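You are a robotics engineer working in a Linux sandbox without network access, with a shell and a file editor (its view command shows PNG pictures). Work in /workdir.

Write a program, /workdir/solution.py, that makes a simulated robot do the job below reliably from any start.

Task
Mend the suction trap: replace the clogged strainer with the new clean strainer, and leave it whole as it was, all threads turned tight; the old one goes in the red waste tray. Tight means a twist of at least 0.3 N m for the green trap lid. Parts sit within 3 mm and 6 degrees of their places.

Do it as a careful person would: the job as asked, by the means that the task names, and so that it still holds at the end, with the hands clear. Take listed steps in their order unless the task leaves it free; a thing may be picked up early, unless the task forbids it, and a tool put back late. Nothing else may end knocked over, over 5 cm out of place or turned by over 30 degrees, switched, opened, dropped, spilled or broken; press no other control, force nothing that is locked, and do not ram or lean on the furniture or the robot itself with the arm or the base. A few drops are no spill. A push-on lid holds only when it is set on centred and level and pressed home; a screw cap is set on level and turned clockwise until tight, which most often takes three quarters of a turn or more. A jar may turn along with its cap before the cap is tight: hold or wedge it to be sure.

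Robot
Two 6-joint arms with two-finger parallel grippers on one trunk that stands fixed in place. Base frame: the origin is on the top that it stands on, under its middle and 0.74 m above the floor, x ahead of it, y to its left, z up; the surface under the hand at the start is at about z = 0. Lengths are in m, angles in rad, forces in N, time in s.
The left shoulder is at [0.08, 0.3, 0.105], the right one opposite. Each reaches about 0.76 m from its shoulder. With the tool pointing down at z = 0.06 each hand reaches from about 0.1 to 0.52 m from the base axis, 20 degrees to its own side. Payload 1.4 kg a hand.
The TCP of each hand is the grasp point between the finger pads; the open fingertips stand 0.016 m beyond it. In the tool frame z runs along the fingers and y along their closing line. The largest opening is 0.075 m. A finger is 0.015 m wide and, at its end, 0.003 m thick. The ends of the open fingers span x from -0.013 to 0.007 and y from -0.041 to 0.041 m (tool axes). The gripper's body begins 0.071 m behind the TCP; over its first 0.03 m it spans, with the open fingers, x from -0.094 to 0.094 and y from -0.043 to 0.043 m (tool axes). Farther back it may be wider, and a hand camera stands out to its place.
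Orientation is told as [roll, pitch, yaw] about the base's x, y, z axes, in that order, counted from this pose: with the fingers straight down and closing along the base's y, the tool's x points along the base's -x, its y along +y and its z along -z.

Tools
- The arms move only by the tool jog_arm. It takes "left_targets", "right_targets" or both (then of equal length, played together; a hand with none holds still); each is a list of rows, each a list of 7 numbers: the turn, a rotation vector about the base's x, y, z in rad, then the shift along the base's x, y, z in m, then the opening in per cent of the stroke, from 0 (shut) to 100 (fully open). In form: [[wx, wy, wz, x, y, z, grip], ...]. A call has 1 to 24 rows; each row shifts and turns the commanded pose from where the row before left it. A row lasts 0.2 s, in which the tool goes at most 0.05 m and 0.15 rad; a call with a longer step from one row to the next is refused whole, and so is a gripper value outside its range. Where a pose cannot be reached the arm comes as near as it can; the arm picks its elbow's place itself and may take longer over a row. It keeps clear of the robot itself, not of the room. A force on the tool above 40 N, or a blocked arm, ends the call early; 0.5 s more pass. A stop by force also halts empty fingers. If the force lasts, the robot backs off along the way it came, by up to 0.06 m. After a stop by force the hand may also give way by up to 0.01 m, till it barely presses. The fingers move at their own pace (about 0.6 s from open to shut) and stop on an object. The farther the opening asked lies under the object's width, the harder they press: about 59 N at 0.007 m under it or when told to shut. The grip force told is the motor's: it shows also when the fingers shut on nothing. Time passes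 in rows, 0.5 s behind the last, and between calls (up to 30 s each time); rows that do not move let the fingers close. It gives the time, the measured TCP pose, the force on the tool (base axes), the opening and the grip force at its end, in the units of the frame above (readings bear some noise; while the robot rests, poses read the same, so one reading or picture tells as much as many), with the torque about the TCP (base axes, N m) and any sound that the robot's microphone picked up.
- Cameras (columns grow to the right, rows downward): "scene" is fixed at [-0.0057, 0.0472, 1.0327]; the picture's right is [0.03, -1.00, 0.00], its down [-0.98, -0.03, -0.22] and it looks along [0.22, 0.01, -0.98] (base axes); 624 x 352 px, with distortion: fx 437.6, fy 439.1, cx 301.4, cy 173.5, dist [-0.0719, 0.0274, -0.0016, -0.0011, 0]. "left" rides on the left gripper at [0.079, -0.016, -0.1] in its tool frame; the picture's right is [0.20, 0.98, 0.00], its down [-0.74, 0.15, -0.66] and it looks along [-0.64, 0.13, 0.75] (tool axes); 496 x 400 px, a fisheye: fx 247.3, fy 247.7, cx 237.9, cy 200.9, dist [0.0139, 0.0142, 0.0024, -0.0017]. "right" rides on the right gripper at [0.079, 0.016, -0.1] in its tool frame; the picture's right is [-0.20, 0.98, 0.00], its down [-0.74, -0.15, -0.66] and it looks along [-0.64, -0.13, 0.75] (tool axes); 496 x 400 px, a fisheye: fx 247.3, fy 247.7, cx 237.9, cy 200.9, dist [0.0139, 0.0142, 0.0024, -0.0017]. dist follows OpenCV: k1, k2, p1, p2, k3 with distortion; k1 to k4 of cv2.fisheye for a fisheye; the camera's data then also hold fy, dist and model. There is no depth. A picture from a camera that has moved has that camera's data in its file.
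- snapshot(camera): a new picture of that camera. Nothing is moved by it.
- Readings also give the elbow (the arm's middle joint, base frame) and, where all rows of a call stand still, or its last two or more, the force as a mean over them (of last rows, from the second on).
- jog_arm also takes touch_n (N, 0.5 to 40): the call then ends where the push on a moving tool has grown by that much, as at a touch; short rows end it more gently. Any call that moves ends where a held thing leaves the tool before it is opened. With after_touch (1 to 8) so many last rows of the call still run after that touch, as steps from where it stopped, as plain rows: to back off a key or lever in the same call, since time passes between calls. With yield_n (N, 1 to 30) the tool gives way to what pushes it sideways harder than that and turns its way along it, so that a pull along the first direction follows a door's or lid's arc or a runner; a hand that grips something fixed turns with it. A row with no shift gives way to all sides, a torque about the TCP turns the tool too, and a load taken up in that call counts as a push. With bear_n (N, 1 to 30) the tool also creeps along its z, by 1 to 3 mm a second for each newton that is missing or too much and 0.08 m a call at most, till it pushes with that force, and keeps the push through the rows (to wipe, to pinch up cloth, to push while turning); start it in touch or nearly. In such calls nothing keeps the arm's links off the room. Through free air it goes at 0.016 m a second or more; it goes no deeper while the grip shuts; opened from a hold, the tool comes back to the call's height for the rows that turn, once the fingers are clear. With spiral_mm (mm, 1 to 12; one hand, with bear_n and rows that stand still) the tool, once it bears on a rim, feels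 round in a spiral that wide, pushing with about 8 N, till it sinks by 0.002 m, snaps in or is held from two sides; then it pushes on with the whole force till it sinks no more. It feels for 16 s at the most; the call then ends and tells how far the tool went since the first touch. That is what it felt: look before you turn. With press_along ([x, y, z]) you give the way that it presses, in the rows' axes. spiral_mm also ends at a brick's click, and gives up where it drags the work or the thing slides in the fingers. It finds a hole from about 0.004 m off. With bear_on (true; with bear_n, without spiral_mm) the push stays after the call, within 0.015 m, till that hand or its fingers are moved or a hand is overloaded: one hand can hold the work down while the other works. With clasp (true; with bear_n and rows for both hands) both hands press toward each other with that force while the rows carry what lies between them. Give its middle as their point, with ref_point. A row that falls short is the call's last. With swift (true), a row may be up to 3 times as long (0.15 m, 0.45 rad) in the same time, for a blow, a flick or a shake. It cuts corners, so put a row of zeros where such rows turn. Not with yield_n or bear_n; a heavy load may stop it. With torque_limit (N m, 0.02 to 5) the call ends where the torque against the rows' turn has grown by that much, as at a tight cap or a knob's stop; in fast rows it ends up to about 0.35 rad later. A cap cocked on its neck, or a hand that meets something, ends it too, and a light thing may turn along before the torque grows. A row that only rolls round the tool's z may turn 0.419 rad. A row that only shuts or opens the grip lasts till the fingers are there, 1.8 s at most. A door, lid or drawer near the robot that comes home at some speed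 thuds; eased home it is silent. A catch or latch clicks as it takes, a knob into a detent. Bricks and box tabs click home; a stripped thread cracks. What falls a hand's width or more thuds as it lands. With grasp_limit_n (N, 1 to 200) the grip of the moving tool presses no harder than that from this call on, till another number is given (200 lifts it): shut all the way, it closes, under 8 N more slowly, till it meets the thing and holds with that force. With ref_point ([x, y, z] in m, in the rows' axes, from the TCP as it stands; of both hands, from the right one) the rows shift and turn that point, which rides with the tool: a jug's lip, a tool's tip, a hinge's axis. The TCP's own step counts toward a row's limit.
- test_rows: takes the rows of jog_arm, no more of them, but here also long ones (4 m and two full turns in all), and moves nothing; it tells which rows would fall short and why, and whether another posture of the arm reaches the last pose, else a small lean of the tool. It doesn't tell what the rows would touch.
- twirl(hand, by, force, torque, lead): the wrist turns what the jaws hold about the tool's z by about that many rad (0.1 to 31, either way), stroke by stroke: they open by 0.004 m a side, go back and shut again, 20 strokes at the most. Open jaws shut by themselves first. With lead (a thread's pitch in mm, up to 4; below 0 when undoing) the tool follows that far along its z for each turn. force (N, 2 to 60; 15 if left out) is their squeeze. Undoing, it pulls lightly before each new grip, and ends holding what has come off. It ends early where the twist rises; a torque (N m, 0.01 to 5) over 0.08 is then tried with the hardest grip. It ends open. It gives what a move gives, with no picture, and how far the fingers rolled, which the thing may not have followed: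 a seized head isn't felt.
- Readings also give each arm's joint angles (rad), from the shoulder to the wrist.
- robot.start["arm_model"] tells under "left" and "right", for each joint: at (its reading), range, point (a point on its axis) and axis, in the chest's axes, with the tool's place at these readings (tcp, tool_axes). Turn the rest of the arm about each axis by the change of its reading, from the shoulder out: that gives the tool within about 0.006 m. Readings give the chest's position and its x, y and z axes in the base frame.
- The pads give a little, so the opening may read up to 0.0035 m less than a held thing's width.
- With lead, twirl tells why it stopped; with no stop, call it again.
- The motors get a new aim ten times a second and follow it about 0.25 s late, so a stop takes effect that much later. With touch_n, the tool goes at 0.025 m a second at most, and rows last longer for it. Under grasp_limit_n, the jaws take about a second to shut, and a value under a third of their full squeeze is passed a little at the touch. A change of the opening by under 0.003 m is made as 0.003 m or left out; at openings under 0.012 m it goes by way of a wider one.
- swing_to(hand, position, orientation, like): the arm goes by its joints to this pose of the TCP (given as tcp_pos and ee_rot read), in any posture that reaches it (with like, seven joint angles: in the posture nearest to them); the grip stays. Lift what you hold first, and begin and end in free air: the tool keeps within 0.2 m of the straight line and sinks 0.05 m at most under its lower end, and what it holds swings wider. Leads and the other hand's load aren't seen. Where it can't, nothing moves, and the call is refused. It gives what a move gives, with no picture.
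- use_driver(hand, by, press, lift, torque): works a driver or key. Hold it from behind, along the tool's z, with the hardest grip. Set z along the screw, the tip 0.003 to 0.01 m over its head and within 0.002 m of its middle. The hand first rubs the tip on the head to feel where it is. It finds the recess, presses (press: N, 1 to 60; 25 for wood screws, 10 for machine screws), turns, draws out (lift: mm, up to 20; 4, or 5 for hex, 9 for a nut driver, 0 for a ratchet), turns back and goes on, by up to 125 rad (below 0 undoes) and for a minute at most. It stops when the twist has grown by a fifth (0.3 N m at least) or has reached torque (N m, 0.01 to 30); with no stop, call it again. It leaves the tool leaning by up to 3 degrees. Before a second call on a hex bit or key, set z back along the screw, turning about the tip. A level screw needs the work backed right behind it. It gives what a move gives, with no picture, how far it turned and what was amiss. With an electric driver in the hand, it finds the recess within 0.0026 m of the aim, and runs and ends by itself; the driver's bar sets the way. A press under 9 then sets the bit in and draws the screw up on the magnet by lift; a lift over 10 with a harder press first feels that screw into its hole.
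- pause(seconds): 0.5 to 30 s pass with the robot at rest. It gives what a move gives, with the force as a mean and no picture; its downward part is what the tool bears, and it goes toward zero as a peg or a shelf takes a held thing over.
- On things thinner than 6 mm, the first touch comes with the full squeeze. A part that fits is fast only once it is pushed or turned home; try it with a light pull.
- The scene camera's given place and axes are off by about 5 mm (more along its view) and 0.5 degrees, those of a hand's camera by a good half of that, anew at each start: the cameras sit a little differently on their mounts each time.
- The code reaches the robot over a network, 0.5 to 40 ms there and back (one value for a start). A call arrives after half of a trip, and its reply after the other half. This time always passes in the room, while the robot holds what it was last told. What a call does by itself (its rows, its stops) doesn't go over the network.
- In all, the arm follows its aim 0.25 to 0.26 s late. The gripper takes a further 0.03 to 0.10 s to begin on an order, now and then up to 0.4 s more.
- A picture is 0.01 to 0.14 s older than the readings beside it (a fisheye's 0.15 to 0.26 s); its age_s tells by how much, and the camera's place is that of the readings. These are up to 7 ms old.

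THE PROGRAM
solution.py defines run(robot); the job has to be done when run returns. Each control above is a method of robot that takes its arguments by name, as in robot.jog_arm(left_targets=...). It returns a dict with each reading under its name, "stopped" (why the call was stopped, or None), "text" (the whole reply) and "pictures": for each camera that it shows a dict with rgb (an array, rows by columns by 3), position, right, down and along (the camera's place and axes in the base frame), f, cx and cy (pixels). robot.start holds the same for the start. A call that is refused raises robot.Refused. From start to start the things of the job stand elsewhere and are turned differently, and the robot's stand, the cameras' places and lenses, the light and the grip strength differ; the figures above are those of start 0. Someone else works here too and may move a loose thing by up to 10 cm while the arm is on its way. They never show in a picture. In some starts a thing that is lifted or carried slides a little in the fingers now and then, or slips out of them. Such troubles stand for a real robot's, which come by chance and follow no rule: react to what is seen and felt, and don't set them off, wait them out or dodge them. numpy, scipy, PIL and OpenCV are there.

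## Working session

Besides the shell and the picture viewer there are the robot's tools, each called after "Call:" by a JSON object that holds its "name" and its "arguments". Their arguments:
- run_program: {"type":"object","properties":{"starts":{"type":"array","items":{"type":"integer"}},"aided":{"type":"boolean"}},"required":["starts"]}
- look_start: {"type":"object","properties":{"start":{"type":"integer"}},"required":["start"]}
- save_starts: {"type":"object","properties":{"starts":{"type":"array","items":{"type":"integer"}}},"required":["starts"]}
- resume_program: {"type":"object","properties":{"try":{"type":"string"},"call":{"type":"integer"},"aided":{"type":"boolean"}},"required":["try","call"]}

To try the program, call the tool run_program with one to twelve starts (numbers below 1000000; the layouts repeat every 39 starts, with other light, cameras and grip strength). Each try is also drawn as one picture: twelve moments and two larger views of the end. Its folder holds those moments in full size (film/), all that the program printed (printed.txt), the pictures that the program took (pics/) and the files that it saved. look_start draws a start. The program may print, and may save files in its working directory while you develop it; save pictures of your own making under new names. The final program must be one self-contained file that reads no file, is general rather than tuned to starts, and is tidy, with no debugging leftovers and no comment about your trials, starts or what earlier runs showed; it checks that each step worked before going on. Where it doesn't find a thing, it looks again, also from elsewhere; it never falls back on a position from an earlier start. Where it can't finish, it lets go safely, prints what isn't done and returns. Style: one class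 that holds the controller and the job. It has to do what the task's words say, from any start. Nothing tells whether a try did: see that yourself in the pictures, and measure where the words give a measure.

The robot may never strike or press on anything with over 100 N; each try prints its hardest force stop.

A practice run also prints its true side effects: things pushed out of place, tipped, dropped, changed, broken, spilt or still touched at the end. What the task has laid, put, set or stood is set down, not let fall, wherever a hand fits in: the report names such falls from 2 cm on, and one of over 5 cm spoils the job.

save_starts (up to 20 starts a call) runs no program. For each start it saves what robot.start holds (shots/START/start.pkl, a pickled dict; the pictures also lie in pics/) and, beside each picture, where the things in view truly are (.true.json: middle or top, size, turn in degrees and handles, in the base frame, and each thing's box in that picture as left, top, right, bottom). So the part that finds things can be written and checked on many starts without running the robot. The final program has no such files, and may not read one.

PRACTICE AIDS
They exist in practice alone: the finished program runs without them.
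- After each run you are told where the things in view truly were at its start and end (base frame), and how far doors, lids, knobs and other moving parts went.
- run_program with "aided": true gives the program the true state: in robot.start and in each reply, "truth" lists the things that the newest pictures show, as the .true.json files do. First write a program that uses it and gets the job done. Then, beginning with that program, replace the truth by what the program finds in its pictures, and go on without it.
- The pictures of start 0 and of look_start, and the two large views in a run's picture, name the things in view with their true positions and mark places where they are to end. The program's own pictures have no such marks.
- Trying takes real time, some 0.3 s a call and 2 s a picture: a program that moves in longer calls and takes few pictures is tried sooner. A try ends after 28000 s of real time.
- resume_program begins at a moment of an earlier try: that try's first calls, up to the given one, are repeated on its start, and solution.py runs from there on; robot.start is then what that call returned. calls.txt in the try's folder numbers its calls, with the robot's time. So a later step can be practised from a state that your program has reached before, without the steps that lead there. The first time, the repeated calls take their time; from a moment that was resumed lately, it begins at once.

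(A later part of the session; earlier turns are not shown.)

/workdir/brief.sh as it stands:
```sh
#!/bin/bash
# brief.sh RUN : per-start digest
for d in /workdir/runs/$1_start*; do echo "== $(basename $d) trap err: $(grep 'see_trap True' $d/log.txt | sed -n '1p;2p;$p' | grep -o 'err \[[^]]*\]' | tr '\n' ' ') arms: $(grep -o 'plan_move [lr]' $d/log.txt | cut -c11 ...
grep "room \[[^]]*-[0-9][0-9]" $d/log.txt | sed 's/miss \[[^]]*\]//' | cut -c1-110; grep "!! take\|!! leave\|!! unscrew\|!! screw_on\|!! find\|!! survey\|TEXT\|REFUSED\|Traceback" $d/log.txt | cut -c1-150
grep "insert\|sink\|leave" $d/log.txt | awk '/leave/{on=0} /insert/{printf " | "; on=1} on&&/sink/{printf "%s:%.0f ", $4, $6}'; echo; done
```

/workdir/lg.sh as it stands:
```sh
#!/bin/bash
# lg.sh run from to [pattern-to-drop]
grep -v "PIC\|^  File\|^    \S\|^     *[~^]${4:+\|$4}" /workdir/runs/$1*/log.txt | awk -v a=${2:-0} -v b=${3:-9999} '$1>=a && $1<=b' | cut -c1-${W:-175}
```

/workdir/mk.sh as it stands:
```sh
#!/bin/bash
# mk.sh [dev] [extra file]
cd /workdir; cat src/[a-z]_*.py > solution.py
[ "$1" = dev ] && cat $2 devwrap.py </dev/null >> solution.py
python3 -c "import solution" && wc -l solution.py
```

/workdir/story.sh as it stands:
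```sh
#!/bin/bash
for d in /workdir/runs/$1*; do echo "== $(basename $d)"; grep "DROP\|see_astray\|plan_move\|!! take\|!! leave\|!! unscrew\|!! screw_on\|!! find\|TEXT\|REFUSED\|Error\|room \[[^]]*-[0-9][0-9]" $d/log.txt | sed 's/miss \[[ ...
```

Call:
{"name": "run_program", "arguments": {"starts": [28,31,35,36,37,41], "aided": true}}

```text
start 28: the program ran to its end; ended at 614 s after 375 calls; force stops 0; side effects: none; picture: runs/033_start28/film.png
truly, at the start (base frame, m): suction trap middle [0.158, 0.003, 0.049], turned -114.0 degrees; clean strainer middle [0.214, 0.2, 0.04], turned -111.0 degrees; green trap lid middle [0.158, 0.003, 0.107], turned -114.0 degrees; red waste tray top [0.319, -0.188, 0.004], turned -100.0 degrees; leaflet middle [0.574, -0.33, 0.133], turned -90.0 degrees; red waste tray middle [0.319, -0.188, 0.014], turned -100.0 degrees; yellow probe middle [0.341, -0.432, 0.019], turned -90.0 degrees; green plugger middle [0.309, -0.432, 0.019], turned -90.0 degrees; leaflet middle [0.53, 0.131, 0.133], turned -90.0 degrees; blue mirror middle [0.277, -0.437, 0.019], turned -90.0 degrees; instrument rest middle [0.26, -0.418, 0.01], turned -90.0 degrees; black spatula middle [0.245, -0.436, 0.019], turned -90.0 degrees; purple burnisher middle [0.213, -0.432, 0.019], turned -90.0 degrees; red scaler middle [0.181, -0.432, 0.019], turned -90.0 degrees; large cassette lid middle [0.387, -0.66, 0.125], turned to 112.0 degrees (shut 0.0, open 112.0); large steel cassette middle [0.26, -0.66, 0.018], turned -90.0 degrees
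truly, at the end (base frame, m): suction trap middle [0.158, 0.003, 0.049], turned -114.0 degrees; green trap lid middle [0.158, 0.003, 0.107], turned -76.0 degrees; clogged strainer middle [0.323, -0.192, 0.044], turned -104.0 degrees; red waste tray top [0.319, -0.188, 0.004], turned -100.0 degrees; black spatula middle [0.245, -0.436, 0.019], turned -90.0 degrees; blue mirror middle [0.277, -0.437, 0.019], turned -90.0 degrees; purple burnisher middle [0.213, -0.432, 0.019], turned -90.0 degrees; green plugger middle [0.309, -0.432, 0.019], turned -90.0 degrees; instrument rest middle [0.26, -0.418, 0.01], turned -90.0 degrees; red scaler middle [0.181, -0.432, 0.019], turned -90.0 degrees; yellow probe middle [0.341, -0.432, 0.019], turned -90.0 degrees; red waste tray middle [0.319, -0.188, 0.014], turned -100.0 degrees; large cassette lid middle [0.387, -0.66, 0.125], turned to 112.0 degrees (shut 0.0, open 112.0); large steel cassette middle [0.26, -0.66, 0.018], turned -90.0 degrees; leaflet middle [0.53, 0.131, 0.133], turned -90.0 degrees; leaflet middle [0.574, -0.33, 0.133], turned -90.0 degrees
truly, parts that move: large cassette lid turns from 0 (shut) to 112 (open) degrees: 112 at the start, 112 to 112 on the way, 112 at the end
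The trap is closed and its lid is tight.
calls 375 pics 60 clock 613.8 cpu 32

start 31: the program ran to its end; ended at 629 s after 394 calls; force stops 0; side effects: none; picture: runs/033_start31/film.png
truly, at the start (base frame, m): suction trap middle [0.217, 0.059, 0.049], turned -58.0 degrees; clean strainer middle [0.325, 0.268, 0.04], turned -72.0 degrees; green trap lid middle [0.217, 0.059, 0.107], turned -58.0 degrees; red waste tray top [0.197, -0.153, 0.004], turned -68.0 degrees; yellow probe middle [0.391, -0.382, 0.019], turned -90.0 degrees; green plugger middle [0.359, -0.382, 0.019], turned -90.0 degrees; blue mirror middle [0.327, -0.387, 0.019], turned -90.0 degrees; instrument rest middle [0.31, -0.368, 0.01], turned -90.0 degrees; black spatula middle [0.295, -0.386, 0.019], turned -90.0 degrees; purple burnisher middle [0.263, -0.382, 0.019], turned -90.0 degrees; red scaler middle [0.231, -0.382, 0.019], turned -90.0 degrees; leaflet middle [0.624, -0.28, 0.133], turned -90.0 degrees; leaflet middle [0.591, 0.161, 0.133], turned -93.0 degrees; red waste tray middle [0.197, -0.153, 0.014], turned -68.0 degrees; large cassette lid middle [0.437, -0.61, 0.125], turned to 112.0 degrees (shut 0.0, open 112.0); large steel cassette middle [0.31, -0.61, 0.018], turned -90.0 degrees
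truly, at the end (base frame, m): suction trap middle [0.217, 0.059, 0.049], turned -58.0 degrees; green trap lid middle [0.217, 0.059, 0.107], turned -24.0 degrees; clogged strainer middle [0.198, -0.154, 0.044], turned -77.0 degrees; red waste tray top [0.197, -0.153, 0.004], turned -68.0 degrees; purple burnisher middle [0.263, -0.382, 0.019], turned -90.0 degrees; red scaler middle [0.231, -0.382, 0.019], turned -90.0 degrees; black spatula middle [0.295, -0.386, 0.019], turned -90.0 degrees; blue mirror middle [0.327, -0.387, 0.019], turned -90.0 degrees; instrument rest middle [0.31, -0.368, 0.01], turned -90.0 degrees; green plugger middle [0.359, -0.382, 0.019], turned -90.0 degrees; yellow probe middle [0.391, -0.382, 0.019], turned -90.0 degrees; large steel cassette middle [0.31, -0.61, 0.018], turned -90.0 degrees; large cassette lid middle [0.437, -0.61, 0.125], turned to 112.0 degrees (shut 0.0, open 112.0); red waste tray middle [0.197, -0.153, 0.014], turned -68.0 degrees; leaflet middle [0.624, -0.28, 0.133], turned -90.0 degrees; leaflet middle [0.591, 0.161, 0.133], turned -93.0 degrees
truly, parts that move: large cassette lid turns from 0 (shut) to 112 (open) degrees: 112 at the start, 112 to 112 on the way, 112 at the end
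The trap is closed and its lid is tight.
calls 394 pics 62 clock 629.4 cpu 31

start 35: the program ran to its end; ended at 601 s after 372 calls; force stops 0; side effects: none; picture: runs/033_start35/film.png
truly, at the start (base frame, m): suction trap middle [0.318, 0.011, 0.049], turned -85.0 degrees; clean strainer middle [0.346, 0.179, 0.04], turned -31.0 degrees; green trap lid middle [0.318, 0.011, 0.107], turned -85.0 degrees; red waste tray top [0.132, -0.1, 0.004], turned -77.0 degrees; leaflet middle [0.574, -0.33, 0.133], turned -90.0 degrees; yellow probe middle [0.341, -0.432, 0.019], turned -90.0 degrees; green plugger middle [0.309, -0.432, 0.019], turned -90.0 degrees; blue mirror middle [0.277, -0.437, 0.019], turned -90.0 degrees; leaflet middle [0.539, 0.118, 0.133], turned -93.0 degrees; instrument rest middle [0.26, -0.418, 0.01], turned -90.0 degrees; black spatula middle [0.245, -0.436, 0.019], turned -90.0 degrees; purple burnisher middle [0.213, -0.432, 0.019], turned -90.0 degrees; red scaler middle [0.181, -0.432, 0.019], turned -90.0 degrees; red waste tray middle [0.132, -0.1, 0.014], turned -77.0 degrees; large cassette lid middle [0.387, -0.66, 0.125], turned to 112.0 degrees (shut 0.0, open 112.0); large steel cassette middle [0.26, -0.66, 0.018], turned -90.0 degrees
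truly, at the end (base frame, m): suction trap middle [0.318, 0.011, 0.049], turned -85.0 degrees; green trap lid middle [0.318, 0.011, 0.107], turned -46.0 degrees; clogged strainer middle [0.134, -0.1, 0.044], turned -131.0 degrees; red waste tray top [0.132, -0.1, 0.004], turned -77.0 degrees; black spatula middle [0.245, -0.436, 0.019], turned -90.0 degrees; blue mirror middle [0.277, -0.437, 0.019], turned -90.0 degrees; purple burnisher middle [0.213, -0.432, 0.019], turned -90.0 degrees; green plugger middle [0.309, -0.432, 0.019], turned -90.0 degrees; instrument rest middle [0.26, -0.418, 0.01], turned -90.0 degrees; red scaler middle [0.181, -0.432, 0.019], turned -90.0 degrees; yellow probe middle [0.341, -0.432, 0.019], turned -90.0 degrees; large cassette lid middle [0.387, -0.66, 0.125], turned to 112.0 degrees (shut 0.0, open 112.0); large steel cassette middle [0.26, -0.66, 0.018], turned -90.0 degrees; leaflet middle [0.574, -0.33, 0.133], turned -90.0 degrees; leaflet middle [0.539, 0.118, 0.133], turned -93.0 degrees; red waste tray middle [0.132, -0.1, 0.014], turned -77.0 degrees
truly, parts that move: large cassette lid turns from 0 (shut) to 112 (open) degrees: 112 at the start, 112 to 112 on the way, 112 at the end
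The trap is closed and its lid is tight.
calls 372 pics 60 clock 601.2 cpu 34

start 36: the program ran to its end; ended at 637 s after 382 calls; force stops 0; side effects: none; picture: runs/033_start36/film.png
truly, at the start (base frame, m): suction trap middle [0.194, 0.123, 0.049], turned -119.0 degrees; clean strainer middle [0.263, 0.302, 0.04], turned 146.0 degrees; green trap lid middle [0.194, 0.123, 0.107], turned -119.0 degrees; yellow probe middle [0.391, -0.382, 0.019], turned -90.0 degrees; green plugger middle [0.359, -0.382, 0.019], turned -90.0 degrees; blue mirror middle [0.327, -0.387, 0.019], turned -90.0 degrees; instrument rest middle [0.31, -0.368, 0.01], turned -90.0 degrees; black spatula middle [0.295, -0.386, 0.019], turned -90.0 degrees; purple burnisher middle [0.263, -0.382, 0.019], turned -90.0 degrees; leaflet middle [0.551, 0.172, 0.133], turned -97.0 degrees; red scaler middle [0.231, -0.382, 0.019], turned -90.0 degrees; leaflet middle [0.624, -0.28, 0.133], turned -90.0 degrees; red waste tray middle [0.21, -0.123, 0.014], turned -60.0 degrees; large cassette lid middle [0.437, -0.61, 0.125], turned to 112.0 degrees (shut 0.0, open 112.0); large steel cassette middle [0.31, -0.61, 0.018], turned -90.0 degrees
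truly, at the end (base frame, m): suction trap middle [0.194, 0.123, 0.049], turned -119.0 degrees; green trap lid middle [0.194, 0.123, 0.107], turned -95.0 degrees; clogged strainer middle [0.211, -0.125, 0.044], turned -134.0 degrees; red waste tray top [0.21, -0.123, 0.004], turned -60.0 degrees; purple burnisher middle [0.263, -0.382, 0.019], turned -90.0 degrees; red scaler middle [0.231, -0.382, 0.019], turned -90.0 degrees; black spatula middle [0.295, -0.386, 0.019], turned -90.0 degrees; blue mirror middle [0.327, -0.387, 0.019], turned -90.0 degrees; instrument rest middle [0.31, -0.368, 0.01], turned -90.0 degrees; green plugger middle [0.359, -0.382, 0.019], turned -90.0 degrees; yellow probe middle [0.391, -0.382, 0.019], turned -90.0 degrees; large steel cassette middle [0.31, -0.61, 0.018], turned -90.0 degrees; large cassette lid middle [0.437, -0.61, 0.125], turned to 112.0 degrees (shut 0.0, open 112.0); red waste tray middle [0.21, -0.123, 0.014], turned -60.0 degrees; leaflet middle [0.551, 0.172, 0.133], turned -97.0 degrees; leaflet middle [0.624, -0.28, 0.133], turned -90.0 degrees
truly, parts that move: large cassette lid turns from 0 (shut) to 112 (open) degrees: 112 at the start, 112 to 112 on the way, 112 at the end
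Setback: the left arm was stopped.
The trap is closed and its lid is tight.
calls 382 pics 63 clock 636.6 cpu 34

start 37: the program ran to its end; ended at 719 s after 438 calls; force stops 0; side effects: none; picture: runs/033_start37/film.png
truly, at the start (base frame, m): suction trap middle [0.379, 0.049, 0.049], turned -53.0 degrees; clean strainer middle [0.284, 0.228, 0.04], turned -177.0 degrees; green trap lid middle [0.379, 0.049, 0.107], turned -53.0 degrees; red waste tray top [0.169, -0.109, 0.004], turned -88.0 degrees; yellow probe middle [0.391, -0.382, 0.019], turned -90.0 degrees; green plugger middle [0.359, -0.382, 0.019], turned -90.0 degrees; blue mirror middle [0.327, -0.387, 0.019], turned -90.0 degrees; instrument rest middle [0.31, -0.368, 0.01], turned -90.0 degrees; black spatula middle [0.295, -0.386, 0.019], turned -90.0 degrees; purple burnisher middle [0.263, -0.382, 0.019], turned -90.0 degrees; red scaler middle [0.231, -0.382, 0.019], turned -90.0 degrees; leaflet middle [0.624, -0.28, 0.133], turned -90.0 degrees; leaflet middle [0.658, 0.166, 0.133], turned -91.0 degrees; red waste tray middle [0.169, -0.109, 0.014], turned -88.0 degrees; large cassette lid middle [0.437, -0.61, 0.125], turned to 112.0 degrees (shut 0.0, open 112.0); large steel cassette middle [0.31, -0.61, 0.018], turned -90.0 degrees
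truly, at the end (base frame, m): suction trap middle [0.379, 0.049, 0.049], turned -53.0 degrees; green trap lid middle [0.379, 0.049, 0.107], turned -16.0 degrees; clogged strainer middle [0.177, -0.094, 0.044], turned -43.0 degrees; red waste tray top [0.179, -0.092, 0.004], turned -88.0 degrees; purple burnisher middle [0.263, -0.382, 0.019], turned -90.0 degrees; black spatula middle [0.295, -0.386, 0.019], turned -90.0 degrees; red scaler middle [0.231, -0.382, 0.019], turned -90.0 degrees; blue mirror middle [0.327, -0.387, 0.019], turned -90.0 degrees; instrument rest middle [0.31, -0.368, 0.01], turned -90.0 degrees; green plugger middle [0.359, -0.382, 0.019], turned -90.0 degrees; yellow probe middle [0.391, -0.382, 0.019], turned -90.0 degrees; red waste tray middle [0.179, -0.092, 0.014], turned -88.0 degrees; large cassette lid middle [0.437, -0.61, 0.125], turned to 112.0 degrees (shut 0.0, open 112.0); large steel cassette middle [0.31, -0.61, 0.018], turned -90.0 degrees; leaflet middle [0.624, -0.28, 0.133], turned -90.0 degrees
truly, parts that move: large cassette lid turns from 0 (shut) to 112 (open) degrees: 112 at the start, 112 to 112 on the way, 112 at the end
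Setback: the left arm was stopped.
The trap is closed and its lid is tight.
calls 438 pics 73 clock 719.0 cpu 48

start 41: the program ran to its end; ended at 622 s after 381 calls; force stops 0; side effects: none; picture: runs/033_start41/film.png
truly, at the start (base frame, m): suction trap middle [0.171, 0.004, 0.049], turned -77.0 degrees; clean strainer middle [0.289, 0.245, 0.04], turned -124.0 degrees; green trap lid middle [0.171, 0.004, 0.107], turned -77.0 degrees; red waste tray top [0.242, -0.24, 0.004], turned -110.0 degrees; yellow probe middle [0.341, -0.432, 0.019], turned -90.0 degrees; leaflet middle [0.574, -0.33, 0.133], turned -90.0 degrees; green plugger middle [0.309, -0.432, 0.019], turned -90.0 degrees; leaflet middle [0.51, 0.122, 0.133], turned -97.0 degrees; red waste tray middle [0.242, -0.24, 0.014], turned -110.0 degrees; blue mirror middle [0.277, -0.437, 0.019], turned -90.0 degrees; instrument rest middle [0.26, -0.418, 0.01], turned -90.0 degrees; black spatula middle [0.245, -0.436, 0.019], turned -90.0 degrees; purple burnisher middle [0.213, -0.432, 0.019], turned -90.0 degrees; red scaler middle [0.181, -0.432, 0.019], turned -90.0 degrees; large cassette lid middle [0.387, -0.66, 0.125], turned to 112.0 degrees (shut 0.0, open 112.0); large steel cassette middle [0.26, -0.66, 0.018], turned -90.0 degrees
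truly, at the end (base frame, m): suction trap middle [0.171, 0.004, 0.049], turned -77.0 degrees; green trap lid middle [0.171, 0.004, 0.107], turned -43.0 degrees; clogged strainer middle [0.241, -0.242, 0.044], turned -89.0 degrees; red waste tray top [0.242, -0.24, 0.004], turned -110.0 degrees; red waste tray middle [0.242, -0.24, 0.014], turned -110.0 degrees; black spatula middle [0.245, -0.436, 0.019], turned -90.0 degrees; green plugger middle [0.309, -0.432, 0.019], turned -90.0 degrees; blue mirror middle [0.277, -0.437, 0.019], turned -90.0 degrees; purple burnisher middle [0.213, -0.432, 0.019], turned -90.0 degrees; instrument rest middle [0.26, -0.418, 0.01], turned -90.0 degrees; yellow probe middle [0.341, -0.432, 0.019], turned -90.0 degrees; red scaler middle [0.181, -0.432, 0.019], turned -90.0 degrees; leaflet middle [0.51, 0.122, 0.133], turned -97.0 degrees; leaflet middle [0.574, -0.33, 0.133], turned -90.0 degrees; large cassette lid middle [0.387, -0.66, 0.125], turned to 112.0 degrees (shut 0.0, open 112.0); large steel cassette middle [0.26, -0.66, 0.018], turned -90.0 degrees
truly, parts that move: large cassette lid turns from 0 (shut) to 112 (open) degrees: 112 at the start, 112 to 112 on the way, 112 at the end
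The trap is closed and its lid is tight.
calls 381 pics 65 clock 622.4 cpu 34
```

```bash
cd /workdir && ./brief.sh 033 | cut -c1-150; ./story.sh 033_start37 | grep -v "rest 0 cost [01]\."; ./story.sh 033_start36 | grep -v "rest 0 cost [01]\."
```

```text
== 033_start28 trap err: err [-16.4 13.4 0.0] err [1.7 8.1 0.0] err [2.5 0.8 0.0]  arms: llllllllllll
 | -8:-1 -22:-3 -36:-2 -49:-1 -63:2 -2:4  | -8:3 -8:-0 -2:3  | -8:1 -7:1 -2:3 
== 033_start31 trap err: err [6.7 1.6 0.0] err [5.3 3.0 0.0] err [0.6 -1.5 0.0]  arms: llllllllllll
 | -8:5 -8:2 -22:1 -36:2 -49:1 -63:3 -2:5  | -8:-1 -8:-1 -2:3  | -8:8 -8:8 -8:1 -7:1 -2:3 
== 033_start35 trap err: err [7.5 8.7 0.0] err [0.1 1.8 0.0] err [-1.0 0.7 0.0]  arms: llllllllllll
 | -8:-3 -22:-3 -36:-4 -49:-3 -63:1 -2:3  | -8:1 -8:0 -2:3  | -8:0 -7:6 -7:1 -2:3 
== 033_start36 trap err: err [0.4 19.0 0.0] err [3.1 1.7 0.0] err [2.2 -5.9 0.0]  arms: lllllllllllll
 129  236.9   TEXT stopped in row 6 (left hand): the held thing left the tool; the commanded pose is now the measured one []
 129  236.9   !! take the left arm was stopped
 | -8:0 -22:0 -36:0 -49:1 -63:2 -2:4  | -8:1 -8:1 -2:3  | -8:1 -7:-0 -2:2 
== 033_start37 trap err: err [8.8 1.8 0.0] err [4.1 0.5 0.0] err [3.2 1.1 0.0]  arms: llllllllrrllllll
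 142  244.8   TEXT stopped in row 7 (left hand): the held thing left the tool; the commanded pose is now the measured one []
 142  244.8   !! leave the left arm was stopped
 | -8:5 -8:1 -22:3 -36:-0 -49:0 -63:1 -2:3  | -8:-1 -8:1 -2:3  | -8:2 -7:1 -2:2 
== 033_start41 trap err: err [-3.8 -7.3 0.0] err [-1.1 -1.0 0.0] err [-2.6 -0.0 0.0]  arms: llllrrllllll
 | -8:5 -8:0 -22:-0 -36:-1 -49:-1 -63:1 -2:4  | -8:1 -8:1 -2:3  | -8:7 -8:1 -7:5 -7:0 -2:3 
== 033_start37
142  TEXT stopped in row 7 (hand): the held thing left the tool; the commanded pose is now the measured one []
142  !! leave the arm was stopped
146  see_astray clogged strainer True at [293 -41 29] tilt 90.0 tt 90
146  P w 0.014 lean 75 rest 9 cost 1.63 table [390 -170 0]
182  see_astray clogged strainer True at [388 -180 0] tilt 0.0 tt 0
== 033_start36
129  TEXT stopped in row 6 (hand): the held thing left the tool; the commanded pose is now the measured one []
129  !! take the arm was stopped
134  see_astray clogged strainer True (10) at [196 117 36] tilt 0.4 tt 0
```

```bash
cd /workdir && grep "see waste" runs/033_start37/log.txt | sed 's/ ttilt.*//' | cut -c1-130 | head -12; W=150 ./lg.sh 033_start37 146 210 "see_trap\|settle" | grep "travel\|sink\|squeeze\|plan_move" | sed 's/miss \[[^]]*\]//'
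```

```text
   1    0.0  see waste tray True 0.88/0.96/1.00 0.89/0.96/1.00 (3) at [184 -101 0] tilt 0.0 err [14.7 8.2 0.0]
   9   13.1  see waste tray True 0.77/0.93/0.42 at [171 -105 -1] tilt 0.0 err [1.9 3.5 -1.4]
  11   17.1  see waste tray True 0.92/0.93/1.00 at [167 -110 -3] tilt 0.0 err [-2.2 -0.6 -2.9]
  14   23.8  see waste tray False x at [167 -110 -3] tilt 0.0 err [-2.2 -0.6 -2.9]
  15   23.8 see waste tray True 0.91/0.96/1.00 at [167 -110 -3] tilt 0.0 err [-2.2 -0.6 -2.9]
  83  160.9 see waste tray True 0.88/0.96/1.00 at [167 -110 -3] tilt 0.0 err [-2.2 -0.6 -2.9]
 106  192.8 see waste tray True 0.89/0.96/1.00 at [167 -110 -3] tilt 0.0 err [-2.2 -0.6 -2.9]
 129  225.6 see waste tray True 0.88/0.96/1.00 at [167 -110 -3] tilt 0.0 err [-2.2 -0.6 -2.9]
 178  315.7 see waste tray False x (4) at [167 -110 -3] tilt 0.0 err [-12.2 -17.6 -2.9]
 195  348.1   see waste tray True x 0.82/0.97/0.57 (4) at [176 -93 1] tilt 0.0 err [-3.1 -0.6 0.7]
 198  351.5   see waste tray True 0.86/0.97/0.65 at [176 -92 0] tilt 0.0 err [-2.8 -0.0 0.1]
 205  359.7 see waste tray False x at [176 -92 0] tilt 0.0 err [-2.8 -0.0 0.1]
 146  248.5  plan_move left w 0.014 lean 75 rest 9 cost 1.63 table [390 -170 0]
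 149  265.0   travel left to [201 -38 126]  room [88.9 44.1 44.1]
 164  287.7   squeeze 0.0159 F[-1 -1 14] M[-0.02 0.04 0.02] 22.4
 166  289.8  plan_move left w 0.014 lean 73 rest 9 cost 0.85 table [390 -170 0]
 169  297.0    travel right to [279 -322 190]  room [81.2 48.2 48.2]
 171  306.7   travel left to [385 -166 117]  room [24.4 24.4 50.0]
 173  309.6   sink 6 above -2.4 xy [-0.8 -2.6] F[1 1 5] M[0.09 0.00 -0.04]
 174  310.9   sink -4 above 6.4 xy [2.3 -9.2] F[-1 0 6] M[0.05 -0.01 0.09]
 180  324.7   travel left to [267 404 190]  room [90.3 27.1 60.3]
 181  327.2  travel right to [364 -188 170]  room [62.8 62.8 87.2]
 182  327.2  plan_move right w 0.014 lean 6 rest 0 cost 1.10 waste tray [167 -110 4]
 184  334.6   travel right to [388 -180 117]  room [58.2 21.5 21.5]
 191  342.7   squeeze 0.0132 F[-2 -0 1] M[-0.01 0.01 -0.04] 22.9
 193  344.6  plan_move right w 0.014 lean 6 rest 0 cost 0.00 waste tray [167 -110 4]
 194  348.1   travel right to [167 -110 118]  room [31.2 24.4 26.0]
 199  354.0   sink 6 above -0.3 xy [-1.5 -0.4] F[-0 1 2] M[-0.05 0.02 0.00]
 200  355.4   sink -4 above 6.1 xy [-2.2 -1.8] F[-0 2 8] M[0.10 0.06 -0.08]
 205  359.7  plan_move left w 0.014 lean 18 rest 0 cost 0.31 suction trap [379 48 35]
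 206  364.9    travel right to [270 -329 190]  room [20.7 20.7 60.4]
 208  369.2   travel left to [290 231 117]  room [54.8 21.1 21.1]
```

```bash
cd /workdir && ./mk.sh && rm -rf src_v5 && cp -r src src_v5 && cp solution.py solution_v5.py && grep -c "^class " solution.py && grep -n "truth\|open(\|pickle" solution.py
```

```text
1835 solution.py
1
```

Call:
{"name": "run_program", "arguments": {"starts": [1000,1003,1006,1009,1012,1015,1018,1021,1024,1027]}}

```text
start 1000: the program ran to its end; ended at 609 s after 359 calls; force stops 0; side effects: none; picture: runs/034_start1000/film.png
truly, at the start (base frame, m): suction trap middle [0.206, 0.042, 0.049], turned -68.0 degrees; clean strainer middle [0.351, 0.302, 0.04], turned 36.0 degrees; green trap lid middle [0.206, 0.042, 0.107], turned -68.0 degrees; red waste tray top [0.213, -0.15, 0.004], turned -87.0 degrees; yellow probe middle [0.391, -0.382, 0.019], turned -90.0 degrees; green plugger middle [0.359, -0.382, 0.019], turned -90.0 degrees; blue mirror middle [0.327, -0.387, 0.019], turned -90.0 degrees; instrument rest middle [0.31, -0.368, 0.01], turned -90.0 degrees; black spatula middle [0.295, -0.386, 0.019], turned -90.0 degrees; purple burnisher middle [0.263, -0.382, 0.019], turned -90.0 degrees; red scaler middle [0.231, -0.382, 0.019], turned -90.0 degrees; leaflet middle [0.624, -0.28, 0.133], turned -90.0 degrees; leaflet middle [0.624, 0.168, 0.133], turned -88.0 degrees; red waste tray middle [0.213, -0.15, 0.014], turned -87.0 degrees; large cassette lid middle [0.437, -0.61, 0.125], turned to 112.0 degrees (shut 0.0, open 112.0); large steel cassette middle [0.31, -0.61, 0.018], turned -90.0 degrees
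truly, at the end (base frame, m): suction trap middle [0.206, 0.042, 0.049], turned -68.0 degrees; green trap lid middle [0.206, 0.042, 0.107], turned -32.0 degrees; clogged strainer middle [0.214, -0.151, 0.044], turned -78.0 degrees; red waste tray top [0.213, -0.15, 0.004], turned -87.0 degrees; yellow probe middle [0.391, -0.382, 0.019], turned -90.0 degrees; green plugger middle [0.359, -0.382, 0.019], turned -90.0 degrees; blue mirror middle [0.327, -0.387, 0.019], turned -90.0 degrees; instrument rest middle [0.31, -0.368, 0.01], turned -90.0 degrees; black spatula middle [0.295, -0.386, 0.019], turned -90.0 degrees; purple burnisher middle [0.263, -0.382, 0.019], turned -90.0 degrees; red scaler middle [0.231, -0.382, 0.019], turned -90.0 degrees; leaflet middle [0.624, -0.28, 0.133], turned -90.0 degrees; red waste tray middle [0.213, -0.15, 0.014], turned -87.0 degrees; large cassette lid middle [0.437, -0.61, 0.125], turned to 112.0 degrees (shut 0.0, open 112.0); large steel cassette middle [0.31, -0.61, 0.018], turned -90.0 degrees; leaflet middle [0.624, 0.168, 0.133], turned -88.0 degrees
truly, parts that move: large cassette lid turns from 0 (shut) to 112 (open) degrees: 112 at the start, 112 to 112 on the way, 112 at the end
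The trap is closed and its lid is tight.

start 1003: the program ran to its end; ended at 603 s after 359 calls; force stops 0; side effects: none; picture: runs/034_start1003/film.png
truly, at the start (base frame, m): suction trap middle [0.158, 0.003, 0.049], turned -114.0 degrees; clean strainer middle [0.214, 0.2, 0.04], turned -111.0 degrees; green trap lid middle [0.158, 0.003, 0.107], turned -114.0 degrees; red waste tray top [0.319, -0.188, 0.004], turned -100.0 degrees; leaflet middle [0.574, -0.33, 0.133], turned -90.0 degrees; red waste tray middle [0.319, -0.188, 0.014], turned -100.0 degrees; yellow probe middle [0.341, -0.432, 0.019], turned -90.0 degrees; green plugger middle [0.309, -0.432, 0.019], turned -90.0 degrees; leaflet middle [0.53, 0.131, 0.133], turned -90.0 degrees; blue mirror middle [0.277, -0.437, 0.019], turned -90.0 degrees; instrument rest middle [0.26, -0.418, 0.01], turned -90.0 degrees; black spatula middle [0.245, -0.436, 0.019], turned -90.0 degrees; purple burnisher middle [0.213, -0.432, 0.019], turned -90.0 degrees; red scaler middle [0.181, -0.432, 0.019], turned -90.0 degrees; large cassette lid middle [0.387, -0.66, 0.125], turned to 112.0 degrees (shut 0.0, open 112.0); large steel cassette middle [0.26, -0.66, 0.018], turned -90.0 degrees
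truly, at the end (base frame, m): suction trap middle [0.154, 0.001, 0.049], turned -111.0 degrees; green trap lid middle [0.154, 0.001, 0.107], turned -76.0 degrees; clogged strainer middle [0.323, -0.192, 0.044], turned -100.0 degrees; red waste tray top [0.319, -0.188, 0.004], turned -100.0 degrees; black spatula middle [0.245, -0.436, 0.019], turned -90.0 degrees; blue mirror middle [0.277, -0.437, 0.019], turned -90.0 degrees; purple burnisher middle [0.213, -0.432, 0.019], turned -90.0 degrees; green plugger middle [0.309, -0.432, 0.019], turned -90.0 degrees; instrument rest middle [0.26, -0.418, 0.01], turned -90.0 degrees; red scaler middle [0.181, -0.432, 0.019], turned -90.0 degrees; yellow probe middle [0.341, -0.432, 0.019], turned -90.0 degrees; red waste tray middle [0.319, -0.188, 0.014], turned -100.0 degrees; large cassette lid middle [0.387, -0.66, 0.125], turned to 112.0 degrees (shut 0.0, open 112.0); large steel cassette middle [0.26, -0.66, 0.018], turned -90.0 degrees; leaflet middle [0.53, 0.131, 0.133], turned -90.0 degrees; leaflet middle [0.574, -0.33, 0.133], turned -90.0 degrees
truly, parts that move: large cassette lid turns from 0 (shut) to 112 (open) degrees: 112 at the start, 112 to 112 on the way, 112 at the end
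The trap is closed and its lid is tight.

start 1006: the program ran to its end; ended at 590 s after 353 calls; force stops 0; side effects: none; picture: runs/034_start1006/film.png
truly, at the start (base frame, m): suction trap middle [0.217, 0.059, 0.049], turned -58.0 degrees; clean strainer middle [0.325, 0.268, 0.04], turned -72.0 degrees; green trap lid middle [0.217, 0.059, 0.107], turned -58.0 degrees; red waste tray top [0.197, -0.153, 0.004], turned -68.0 degrees; yellow probe middle [0.391, -0.382, 0.019], turned -90.0 degrees; green plugger middle [0.359, -0.382, 0.019], turned -90.0 degrees; blue mirror middle [0.327, -0.387, 0.019], turned -90.0 degrees; instrument rest middle [0.31, -0.368, 0.01], turned -90.0 degrees; black spatula middle [0.295, -0.386, 0.019], turned -90.0 degrees; purple burnisher middle [0.263, -0.382, 0.019], turned -90.0 degrees; red scaler middle [0.231, -0.382, 0.019], turned -90.0 degrees; leaflet middle [0.624, -0.28, 0.133], turned -90.0 degrees; leaflet middle [0.591, 0.161, 0.133], turned -93.0 degrees; red waste tray middle [0.197, -0.153, 0.014], turned -68.0 degrees; large cassette lid middle [0.437, -0.61, 0.125], turned to 112.0 degrees (shut 0.0, open 112.0); large steel cassette middle [0.31, -0.61, 0.018], turned -90.0 degrees
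truly, at the end (base frame, m): suction trap middle [0.217, 0.059, 0.049], turned -58.0 degrees; green trap lid middle [0.217, 0.059, 0.107], turned -28.0 degrees; clogged strainer middle [0.197, -0.155, 0.044], turned -75.0 degrees; red waste tray top [0.197, -0.153, 0.004], turned -68.0 degrees; purple burnisher middle [0.263, -0.382, 0.019], turned -90.0 degrees; red scaler middle [0.231, -0.382, 0.019], turned -90.0 degrees; black spatula middle [0.295, -0.386, 0.019], turned -90.0 degrees; blue mirror middle [0.327, -0.387, 0.019], turned -90.0 degrees; instrument rest middle [0.31, -0.368, 0.01], turned -90.0 degrees; green plugger middle [0.359, -0.382, 0.019], turned -90.0 degrees; yellow probe middle [0.391, -0.382, 0.019], turned -90.0 degrees; large steel cassette middle [0.31, -0.61, 0.018], turned -90.0 degrees; large cassette lid middle [0.437, -0.61, 0.125], turned to 112.0 degrees (shut 0.0, open 112.0); red waste tray middle [0.197, -0.153, 0.014], turned -68.0 degrees; leaflet middle [0.624, -0.28, 0.133], turned -90.0 degrees; leaflet middle [0.591, 0.161, 0.133], turned -93.0 degrees
truly, parts that move: large cassette lid turns from 0 (shut) to 112 (open) degrees: 112 at the start, 112 to 112 on the way, 112 at the end
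The trap is closed and its lid is tight.

start 1009: the program ran to its end; ended at 607 s after 364 calls; force stops 0; side effects: none; picture: runs/034_start1009/film.png
truly, at the start (base frame, m): suction trap middle [0.306, 0.102, 0.049], turned -150.0 degrees; clean strainer middle [0.387, 0.274, 0.04], turned -5.0 degrees; green trap lid middle [0.306, 0.102, 0.107], turned -150.0 degrees; red waste tray top [0.27, -0.183, 0.004], turned -128.0 degrees; yellow probe middle [0.391, -0.382, 0.019], turned -90.0 degrees; green plugger middle [0.359, -0.382, 0.019], turned -90.0 degrees; blue mirror middle [0.327, -0.387, 0.019], turned -90.0 degrees; instrument rest middle [0.31, -0.368, 0.01], turned -90.0 degrees; black spatula middle [0.295, -0.386, 0.019], turned -90.0 degrees; purple burnisher middle [0.263, -0.382, 0.019], turned -90.0 degrees; red waste tray middle [0.27, -0.183, 0.014], turned -128.0 degrees; leaflet middle [0.566, 0.167, 0.133], turned -86.0 degrees; red scaler middle [0.231, -0.382, 0.019], turned -90.0 degrees; leaflet middle [0.624, -0.28, 0.133], turned -90.0 degrees; large cassette lid middle [0.437, -0.61, 0.125], turned to 112.0 degrees (shut 0.0, open 112.0); large steel cassette middle [0.31, -0.61, 0.018], turned -90.0 degrees
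truly, at the end (base frame, m): suction trap middle [0.306, 0.102, 0.049], turned -150.0 degrees; green trap lid middle [0.306, 0.102, 0.107], turned 157.0 degrees; clogged strainer middle [0.273, -0.193, 0.044], turned -178.0 degrees; red waste tray top [0.27, -0.183, 0.004], turned -128.0 degrees; purple burnisher middle [0.263, -0.382, 0.019], turned -90.0 degrees; red scaler middle [0.231, -0.382, 0.019], turned -90.0 degrees; black spatula middle [0.295, -0.386, 0.019], turned -90.0 degrees; blue mirror middle [0.327, -0.387, 0.019], turned -90.0 degrees; instrument rest middle [0.31, -0.368, 0.01], turned -90.0 degrees; green plugger middle [0.359, -0.382, 0.019], turned -90.0 degrees; yellow probe middle [0.391, -0.382, 0.019], turned -90.0 degrees; large steel cassette middle [0.31, -0.61, 0.018], turned -90.0 degrees; large cassette lid middle [0.437, -0.61, 0.125], turned to 112.0 degrees (shut 0.0, open 112.0); red waste tray middle [0.27, -0.183, 0.014], turned -128.0 degrees; leaflet middle [0.624, -0.28, 0.133], turned -90.0 degrees; leaflet middle [0.566, 0.167, 0.133], turned -86.0 degrees
truly, parts that move: large cassette lid turns from 0 (shut) to 112 (open) degrees: 112 at the start, 112 to 112 on the way, 112 at the end
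The trap is closed and its lid is tight.

start 1012: the program ran to its end; ended at 715 s after 466 calls; force stops 0; side effects: none; picture: runs/034_start1012/film.png
truly, at the start (base frame, m): suction trap middle [0.379, 0.049, 0.049], turned -53.0 degrees; clean strainer middle [0.284, 0.228, 0.04], turned -177.0 degrees; green trap lid middle [0.379, 0.049, 0.107], turned -53.0 degrees; red waste tray top [0.169, -0.109, 0.004], turned -88.0 degrees; yellow probe middle [0.391, -0.382, 0.019], turned -90.0 degrees; green plugger middle [0.359, -0.382, 0.019], turned -90.0 degrees; blue mirror middle [0.327, -0.387, 0.019], turned -90.0 degrees; instrument rest middle [0.31, -0.368, 0.01], turned -90.0 degrees; black spatula middle [0.295, -0.386, 0.019], turned -90.0 degrees; purple burnisher middle [0.263, -0.382, 0.019], turned -90.0 degrees; red scaler middle [0.231, -0.382, 0.019], turned -90.0 degrees; leaflet middle [0.624, -0.28, 0.133], turned -90.0 degrees; leaflet middle [0.658, 0.166, 0.133], turned -91.0 degrees; red waste tray middle [0.169, -0.109, 0.014], turned -88.0 degrees; large cassette lid middle [0.437, -0.61, 0.125], turned to 112.0 degrees (shut 0.0, open 112.0); large steel cassette middle [0.31, -0.61, 0.018], turned -90.0 degrees
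truly, at the end (base frame, m): suction trap middle [0.379, 0.049, 0.049], turned -53.0 degrees; green trap lid middle [0.379, 0.049, 0.107], turned -38.0 degrees; clogged strainer middle [0.169, -0.11, 0.044], turned -91.0 degrees; red waste tray top [0.169, -0.109, 0.004], turned -88.0 degrees; yellow probe middle [0.391, -0.382, 0.019], turned -90.0 degrees; green plugger middle [0.359, -0.382, 0.019], turned -90.0 degrees; blue mirror middle [0.327, -0.387, 0.019], turned -90.0 degrees; instrument rest middle [0.31, -0.368, 0.01], turned -90.0 degrees; black spatula middle [0.295, -0.386, 0.019], turned -90.0 degrees; purple burnisher middle [0.263, -0.382, 0.019], turned -90.0 degrees; red scaler middle [0.231, -0.382, 0.019], turned -90.0 degrees; leaflet middle [0.624, -0.28, 0.133], turned -90.0 degrees; red waste tray middle [0.169, -0.109, 0.014], turned -88.0 degrees; large cassette lid middle [0.437, -0.61, 0.125], turned to 112.0 degrees (shut 0.0, open 112.0); large steel cassette middle [0.31, -0.61, 0.018], turned -90.0 degrees
truly, parts that move: large cassette lid turns from 0 (shut) to 112 (open) degrees: 112 at the start, 112 to 112 on the way, 112 at the end
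Setback: the left arm was stopped.
Setback: the green lid is elsewhere than planned.
The trap is closed and its lid is tight.

start 1015: the program ran to its end; ended at 633 s after 394 calls; force stops 0; side effects: none; picture: runs/034_start1015/film.png
truly, at the start (base frame, m): suction trap middle [0.284, 0.406, 0.049], turned -115.0 degrees; clean strainer middle [0.063, 0.48, 0.04], turned 106.0 degrees; green trap lid middle [0.284, 0.406, 0.107], turned -115.0 degrees; red waste tray top [0.146, 0.127, 0.004], turned -123.0 degrees; large cassette lid middle [0.337, -0.31, 0.125], turned to 112.0 degrees (shut 0.0, open 112.0); large steel cassette middle [0.21, -0.31, 0.018], turned -90.0 degrees; yellow probe middle [0.291, -0.082, 0.019], turned -90.0 degrees; green plugger middle [0.259, -0.082, 0.019], turned -90.0 degrees; blue mirror middle [0.227, -0.087, 0.019], turned -90.0 degrees; instrument rest middle [0.21, -0.068, 0.01], turned -90.0 degrees; black spatula middle [0.195, -0.086, 0.019], turned -90.0 degrees; leaflet middle [0.524, 0.02, 0.133], turned -90.0 degrees; purple burnisher middle [0.163, -0.082, 0.019], turned -90.0 degrees; red scaler middle [0.131, -0.082, 0.019], turned -90.0 degrees; leaflet middle [0.534, 0.468, 0.133], turned -95.0 degrees
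truly, at the end (base frame, m): suction trap middle [0.284, 0.406, 0.049], turned -115.0 degrees; green trap lid middle [0.284, 0.406, 0.107], turned -76.0 degrees; clogged strainer middle [0.146, 0.128, 0.044], turned 160.0 degrees; red waste tray top [0.146, 0.127, 0.004], turned -123.0 degrees; large cassette lid middle [0.337, -0.31, 0.125], turned to 112.0 degrees (shut 0.0, open 112.0); large steel cassette middle [0.21, -0.31, 0.018], turned -90.0 degrees; yellow probe middle [0.291, -0.082, 0.019], turned -90.0 degrees; green plugger middle [0.259, -0.082, 0.019], turned -90.0 degrees; blue mirror middle [0.227, -0.087, 0.019], turned -90.0 degrees; leaflet middle [0.534, 0.468, 0.133], turned -95.0 degrees; instrument rest middle [0.21, -0.068, 0.01], turned -90.0 degrees; black spatula middle [0.195, -0.086, 0.019], turned -90.0 degrees; leaflet middle [0.524, 0.02, 0.133], turned -90.0 degrees; purple burnisher middle [0.163, -0.082, 0.019], turned -90.0 degrees; red waste tray middle [0.146, 0.127, 0.014], turned -123.0 degrees; red scaler middle [0.131, -0.082, 0.019], turned -90.0 degrees
truly, parts that move: large cassette lid turns from 0 (shut) to 112 (open) degrees: 112 at the start, 112 to 112 on the way, 112 at the end
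The trap is closed and its lid is tight.

start 1018: the program ran to its end; ended at 608 s after 381 calls; force stops 0; side effects: none; picture: runs/034_start1018/film.png
truly, at the start (base frame, m): suction trap middle [0.307, 0.423, 0.049], turned -133.0 degrees; clean strainer middle [0.308, 0.64, 0.04], turned -62.0 degrees; green trap lid middle [0.307, 0.423, 0.107], turned -133.0 degrees; red waste tray top [0.33, 0.198, 0.004], turned -98.0 degrees; large steel cassette middle [0.31, -0.26, 0.018], turned -90.0 degrees; large cassette lid middle [0.437, -0.26, 0.125], turned to 112.0 degrees (shut 0.0, open 112.0); blue mirror middle [0.327, -0.037, 0.019], turned -90.0 degrees; black spatula middle [0.295, -0.036, 0.019], turned -90.0 degrees; purple burnisher middle [0.263, -0.032, 0.019], turned -90.0 degrees; green plugger middle [0.359, -0.032, 0.019], turned -90.0 degrees; red scaler middle [0.231, -0.032, 0.019], turned -90.0 degrees; instrument rest middle [0.31, -0.018, 0.01], turned -90.0 degrees; yellow probe middle [0.391, -0.032, 0.019], turned -90.0 degrees; leaflet middle [0.549, 0.513, 0.133], turned -89.0 degrees
truly, at the end (base frame, m): suction trap middle [0.307, 0.423, 0.049], turned -133.0 degrees; green trap lid middle [0.307, 0.423, 0.107], turned -107.0 degrees; clogged strainer middle [0.329, 0.199, 0.044], turned -173.0 degrees; red waste tray top [0.33, 0.198, 0.004], turned -98.0 degrees; large steel cassette middle [0.31, -0.26, 0.018], turned -90.0 degrees; large cassette lid middle [0.437, -0.26, 0.125], turned to 112.0 degrees (shut 0.0, open 112.0); blue mirror middle [0.327, -0.037, 0.019], turned -90.0 degrees; black spatula middle [0.295, -0.036, 0.019], turned -90.0 degrees; red waste tray middle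 [0.33, 0.198, 0.014], turned -98.0 degrees; purple burnisher middle [0.263, -0.032, 0.019], turned -90.0 degrees; green plugger middle [0.359, -0.032, 0.019], turned -90.0 degrees; red scaler middle [0.231, -0.032, 0.019], turned -90.0 degrees; instrument rest middle [0.31, -0.018, 0.01], turned -90.0 degrees; yellow probe middle [0.391, -0.032, 0.019], turned -90.0 degrees; leaflet middle [0.549, 0.513, 0.133], turned -89.0 degrees
truly, parts that move: large cassette lid turns from 0 (shut) to 112 (open) degrees: 112 at the start, 112 to 112 on the way, 112 at the end
The trap is closed and its lid is tight.

start 1021: the program ran to its end; ended at 633 s after 403 calls; force stops 0; side effects: none; picture: runs/034_start1021/film.png
truly, at the start (base frame, m): suction trap middle [0.373, 0.042, 0.049], turned -150.0 degrees; clean strainer middle [0.319, 0.222, 0.04], turned 176.0 degrees; green trap lid middle [0.373, 0.042, 0.107], turned -150.0 degrees; red waste tray top [0.165, -0.107, 0.004], turned -62.0 degrees; yellow probe middle [0.391, -0.382, 0.019], turned -90.0 degrees; green plugger middle [0.359, -0.382, 0.019], turned -90.0 degrees; blue mirror middle [0.327, -0.387, 0.019], turned -90.0 degrees; instrument rest middle [0.31, -0.368, 0.01], turned -90.0 degrees; black spatula middle [0.295, -0.386, 0.019], turned -90.0 degrees; purple burnisher middle [0.263, -0.382, 0.019], turned -90.0 degrees; red scaler middle [0.231, -0.382, 0.019], turned -90.0 degrees; leaflet middle [0.624, -0.28, 0.133], turned -90.0 degrees; leaflet middle [0.641, 0.177, 0.133], turned -87.0 degrees; red waste tray middle [0.165, -0.107, 0.014], turned -62.0 degrees; large cassette lid middle [0.437, -0.61, 0.125], turned to 112.0 degrees (shut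 0.0, open 112.0); large steel cassette middle [0.31, -0.61, 0.018], turned -90.0 degrees
truly, at the end (base frame, m): suction trap middle [0.373, 0.042, 0.049], turned -150.0 degrees; green trap lid middle [0.373, 0.042, 0.107], turned -109.0 degrees; clogged strainer middle [0.167, -0.107, 0.044], turned 172.0 degrees; red waste tray top [0.165, -0.107, 0.004], turned -62.0 degrees; yellow probe middle [0.391, -0.382, 0.019], turned -90.0 degrees; green plugger middle [0.359, -0.382, 0.019], turned -90.0 degrees; blue mirror middle [0.327, -0.387, 0.019], turned -90.0 degrees; instrument rest middle [0.31, -0.368, 0.01], turned -90.0 degrees; black spatula middle [0.295, -0.386, 0.019], turned -90.0 degrees; purple burnisher middle [0.263, -0.382, 0.019], turned -90.0 degrees; red scaler middle [0.231, -0.382, 0.019], turned -90.0 degrees; leaflet middle [0.624, -0.28, 0.133], turned -90.0 degrees; red waste tray middle [0.165, -0.107, 0.014], turned -62.0 degrees; large cassette lid middle [0.437, -0.61, 0.125], turned to 112.0 degrees (shut 0.0, open 112.0); large steel cassette middle [0.31, -0.61, 0.018], turned -90.0 degrees
truly, parts that move: large cassette lid turns from 0 (shut) to 112 (open) degrees: 112 at the start, 112 to 112 on the way, 112 at the end
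The trap is closed and its lid is tight.

start 1024: the program ran to its end; ended at 609 s after 375 calls; force stops 0; side effects: none; picture: runs/034_start1024/film.png
truly, at the start (base frame, m): suction trap middle [0.33, 0.432, 0.049], turned -83.0 degrees; clean strainer middle [0.168, 0.473, 0.04], turned 102.0 degrees; green trap lid middle [0.33, 0.432, 0.107], turned -83.0 degrees; red waste tray top [0.226, 0.217, 0.004], turned -53.0 degrees; large steel cassette middle [0.31, -0.26, 0.018], turned -90.0 degrees; large cassette lid middle [0.437, -0.26, 0.125], turned to 112.0 degrees (shut 0.0, open 112.0); blue mirror middle [0.327, -0.037, 0.019], turned -90.0 degrees; black spatula middle [0.295, -0.036, 0.019], turned -90.0 degrees; purple burnisher middle [0.263, -0.032, 0.019], turned -90.0 degrees; green plugger middle [0.359, -0.032, 0.019], turned -90.0 degrees; red scaler middle [0.231, -0.032, 0.019], turned -90.0 degrees; instrument rest middle [0.31, -0.018, 0.01], turned -90.0 degrees; yellow probe middle [0.391, -0.032, 0.019], turned -90.0 degrees; leaflet middle [0.529, 0.508, 0.133], turned -91.0 degrees; red waste tray middle [0.226, 0.217, 0.014], turned -53.0 degrees
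truly, at the end (base frame, m): suction trap middle [0.33, 0.432, 0.049], turned -83.0 degrees; green trap lid middle [0.33, 0.432, 0.107], turned -45.0 degrees; clogged strainer middle [0.225, 0.219, 0.044], turned -92.0 degrees; red waste tray top [0.226, 0.217, 0.004], turned -53.0 degrees; large steel cassette middle [0.31, -0.26, 0.018], turned -90.0 degrees; large cassette lid middle [0.437, -0.26, 0.125], turned to 112.0 degrees (shut 0.0, open 112.0); red waste tray middle [0.226, 0.217, 0.014], turned -53.0 degrees; blue mirror middle [0.327, -0.037, 0.019], turned -90.0 degrees; black spatula middle [0.295, -0.036, 0.019], turned -90.0 degrees; purple burnisher middle [0.263, -0.032, 0.019], turned -90.0 degrees; green plugger middle [0.359, -0.032, 0.019], turned -90.0 degrees; red scaler middle [0.231, -0.032, 0.019], turned -90.0 degrees; instrument rest middle [0.31, -0.018, 0.01], turned -90.0 degrees; yellow probe middle [0.391, -0.032, 0.019], turned -90.0 degrees; leaflet middle [0.529, 0.508, 0.133], turned -91.0 degrees
truly, parts that move: large cassette lid turns from 0 (shut) to 112 (open) degrees: 112 at the start, 112 to 112 on the way, 112 at the end
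The trap is closed and its lid is tight.

start 1027: the program ran to its end; ended at 595 s after 366 calls; force stops 0; side effects: none; picture: runs/034_start1027/film.png
truly, at the start (base frame, m): suction trap middle [0.272, 0.38, 0.049], turned -80.0 degrees; clean strainer middle [0.288, 0.581, 0.04], turned -10.0 degrees; green trap lid middle [0.272, 0.38, 0.107], turned -80.0 degrees; red waste tray top [0.286, 0.161, 0.004], turned -80.0 degrees; large steel cassette middle [0.31, -0.26, 0.018], turned -90.0 degrees; large cassette lid middle [0.437, -0.26, 0.125], turned to 112.0 degrees (shut 0.0, open 112.0); blue mirror middle [0.327, -0.037, 0.019], turned -90.0 degrees; black spatula middle [0.295, -0.036, 0.019], turned -90.0 degrees; purple burnisher middle [0.263, -0.032, 0.019], turned -90.0 degrees; green plugger middle [0.359, -0.032, 0.019], turned -90.0 degrees; red scaler middle [0.231, -0.032, 0.019], turned -90.0 degrees; instrument rest middle [0.31, -0.018, 0.01], turned -90.0 degrees; yellow probe middle [0.391, -0.032, 0.019], turned -90.0 degrees; leaflet middle [0.607, 0.521, 0.133], turned -89.0 degrees
truly, at the end (base frame, m): suction trap middle [0.272, 0.38, 0.049], turned -80.0 degrees; green trap lid middle [0.272, 0.38, 0.107], turned -42.0 degrees; clogged strainer middle [0.285, 0.16, 0.044], turned -131.0 degrees; red waste tray top [0.286, 0.161, 0.004], turned -80.0 degrees; large steel cassette middle [0.31, -0.26, 0.018], turned -90.0 degrees; large cassette lid middle [0.437, -0.26, 0.125], turned to 112.0 degrees (shut 0.0, open 112.0); blue mirror middle [0.327, -0.037, 0.019], turned -90.0 degrees; black spatula middle [0.295, -0.036, 0.019], turned -90.0 degrees; purple burnisher middle [0.263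, -0.032, 0.019], turned -90.0 degrees; green plugger middle [0.359, -0.032, 0.019], turned -90.0 degrees; red scaler middle [0.231, -0.032, 0.019], turned -90.0 degrees; instrument rest middle [0.31, -0.018, 0.01], turned -90.0 degrees; yellow probe middle [0.391, -0.032, 0.019], turned -90.0 degrees; red waste tray middle [0.286, 0.161, 0.014], turned -80.0 degrees; leaflet middle [0.607, 0.521, 0.133], turned -89.0 degrees
truly, parts that move: large cassette lid turns from 0 (shut) to 112 (open) degrees: 112 at the start, 112 to 112 on the way, 112 at the end
The trap is closed and its lid is tight.
```

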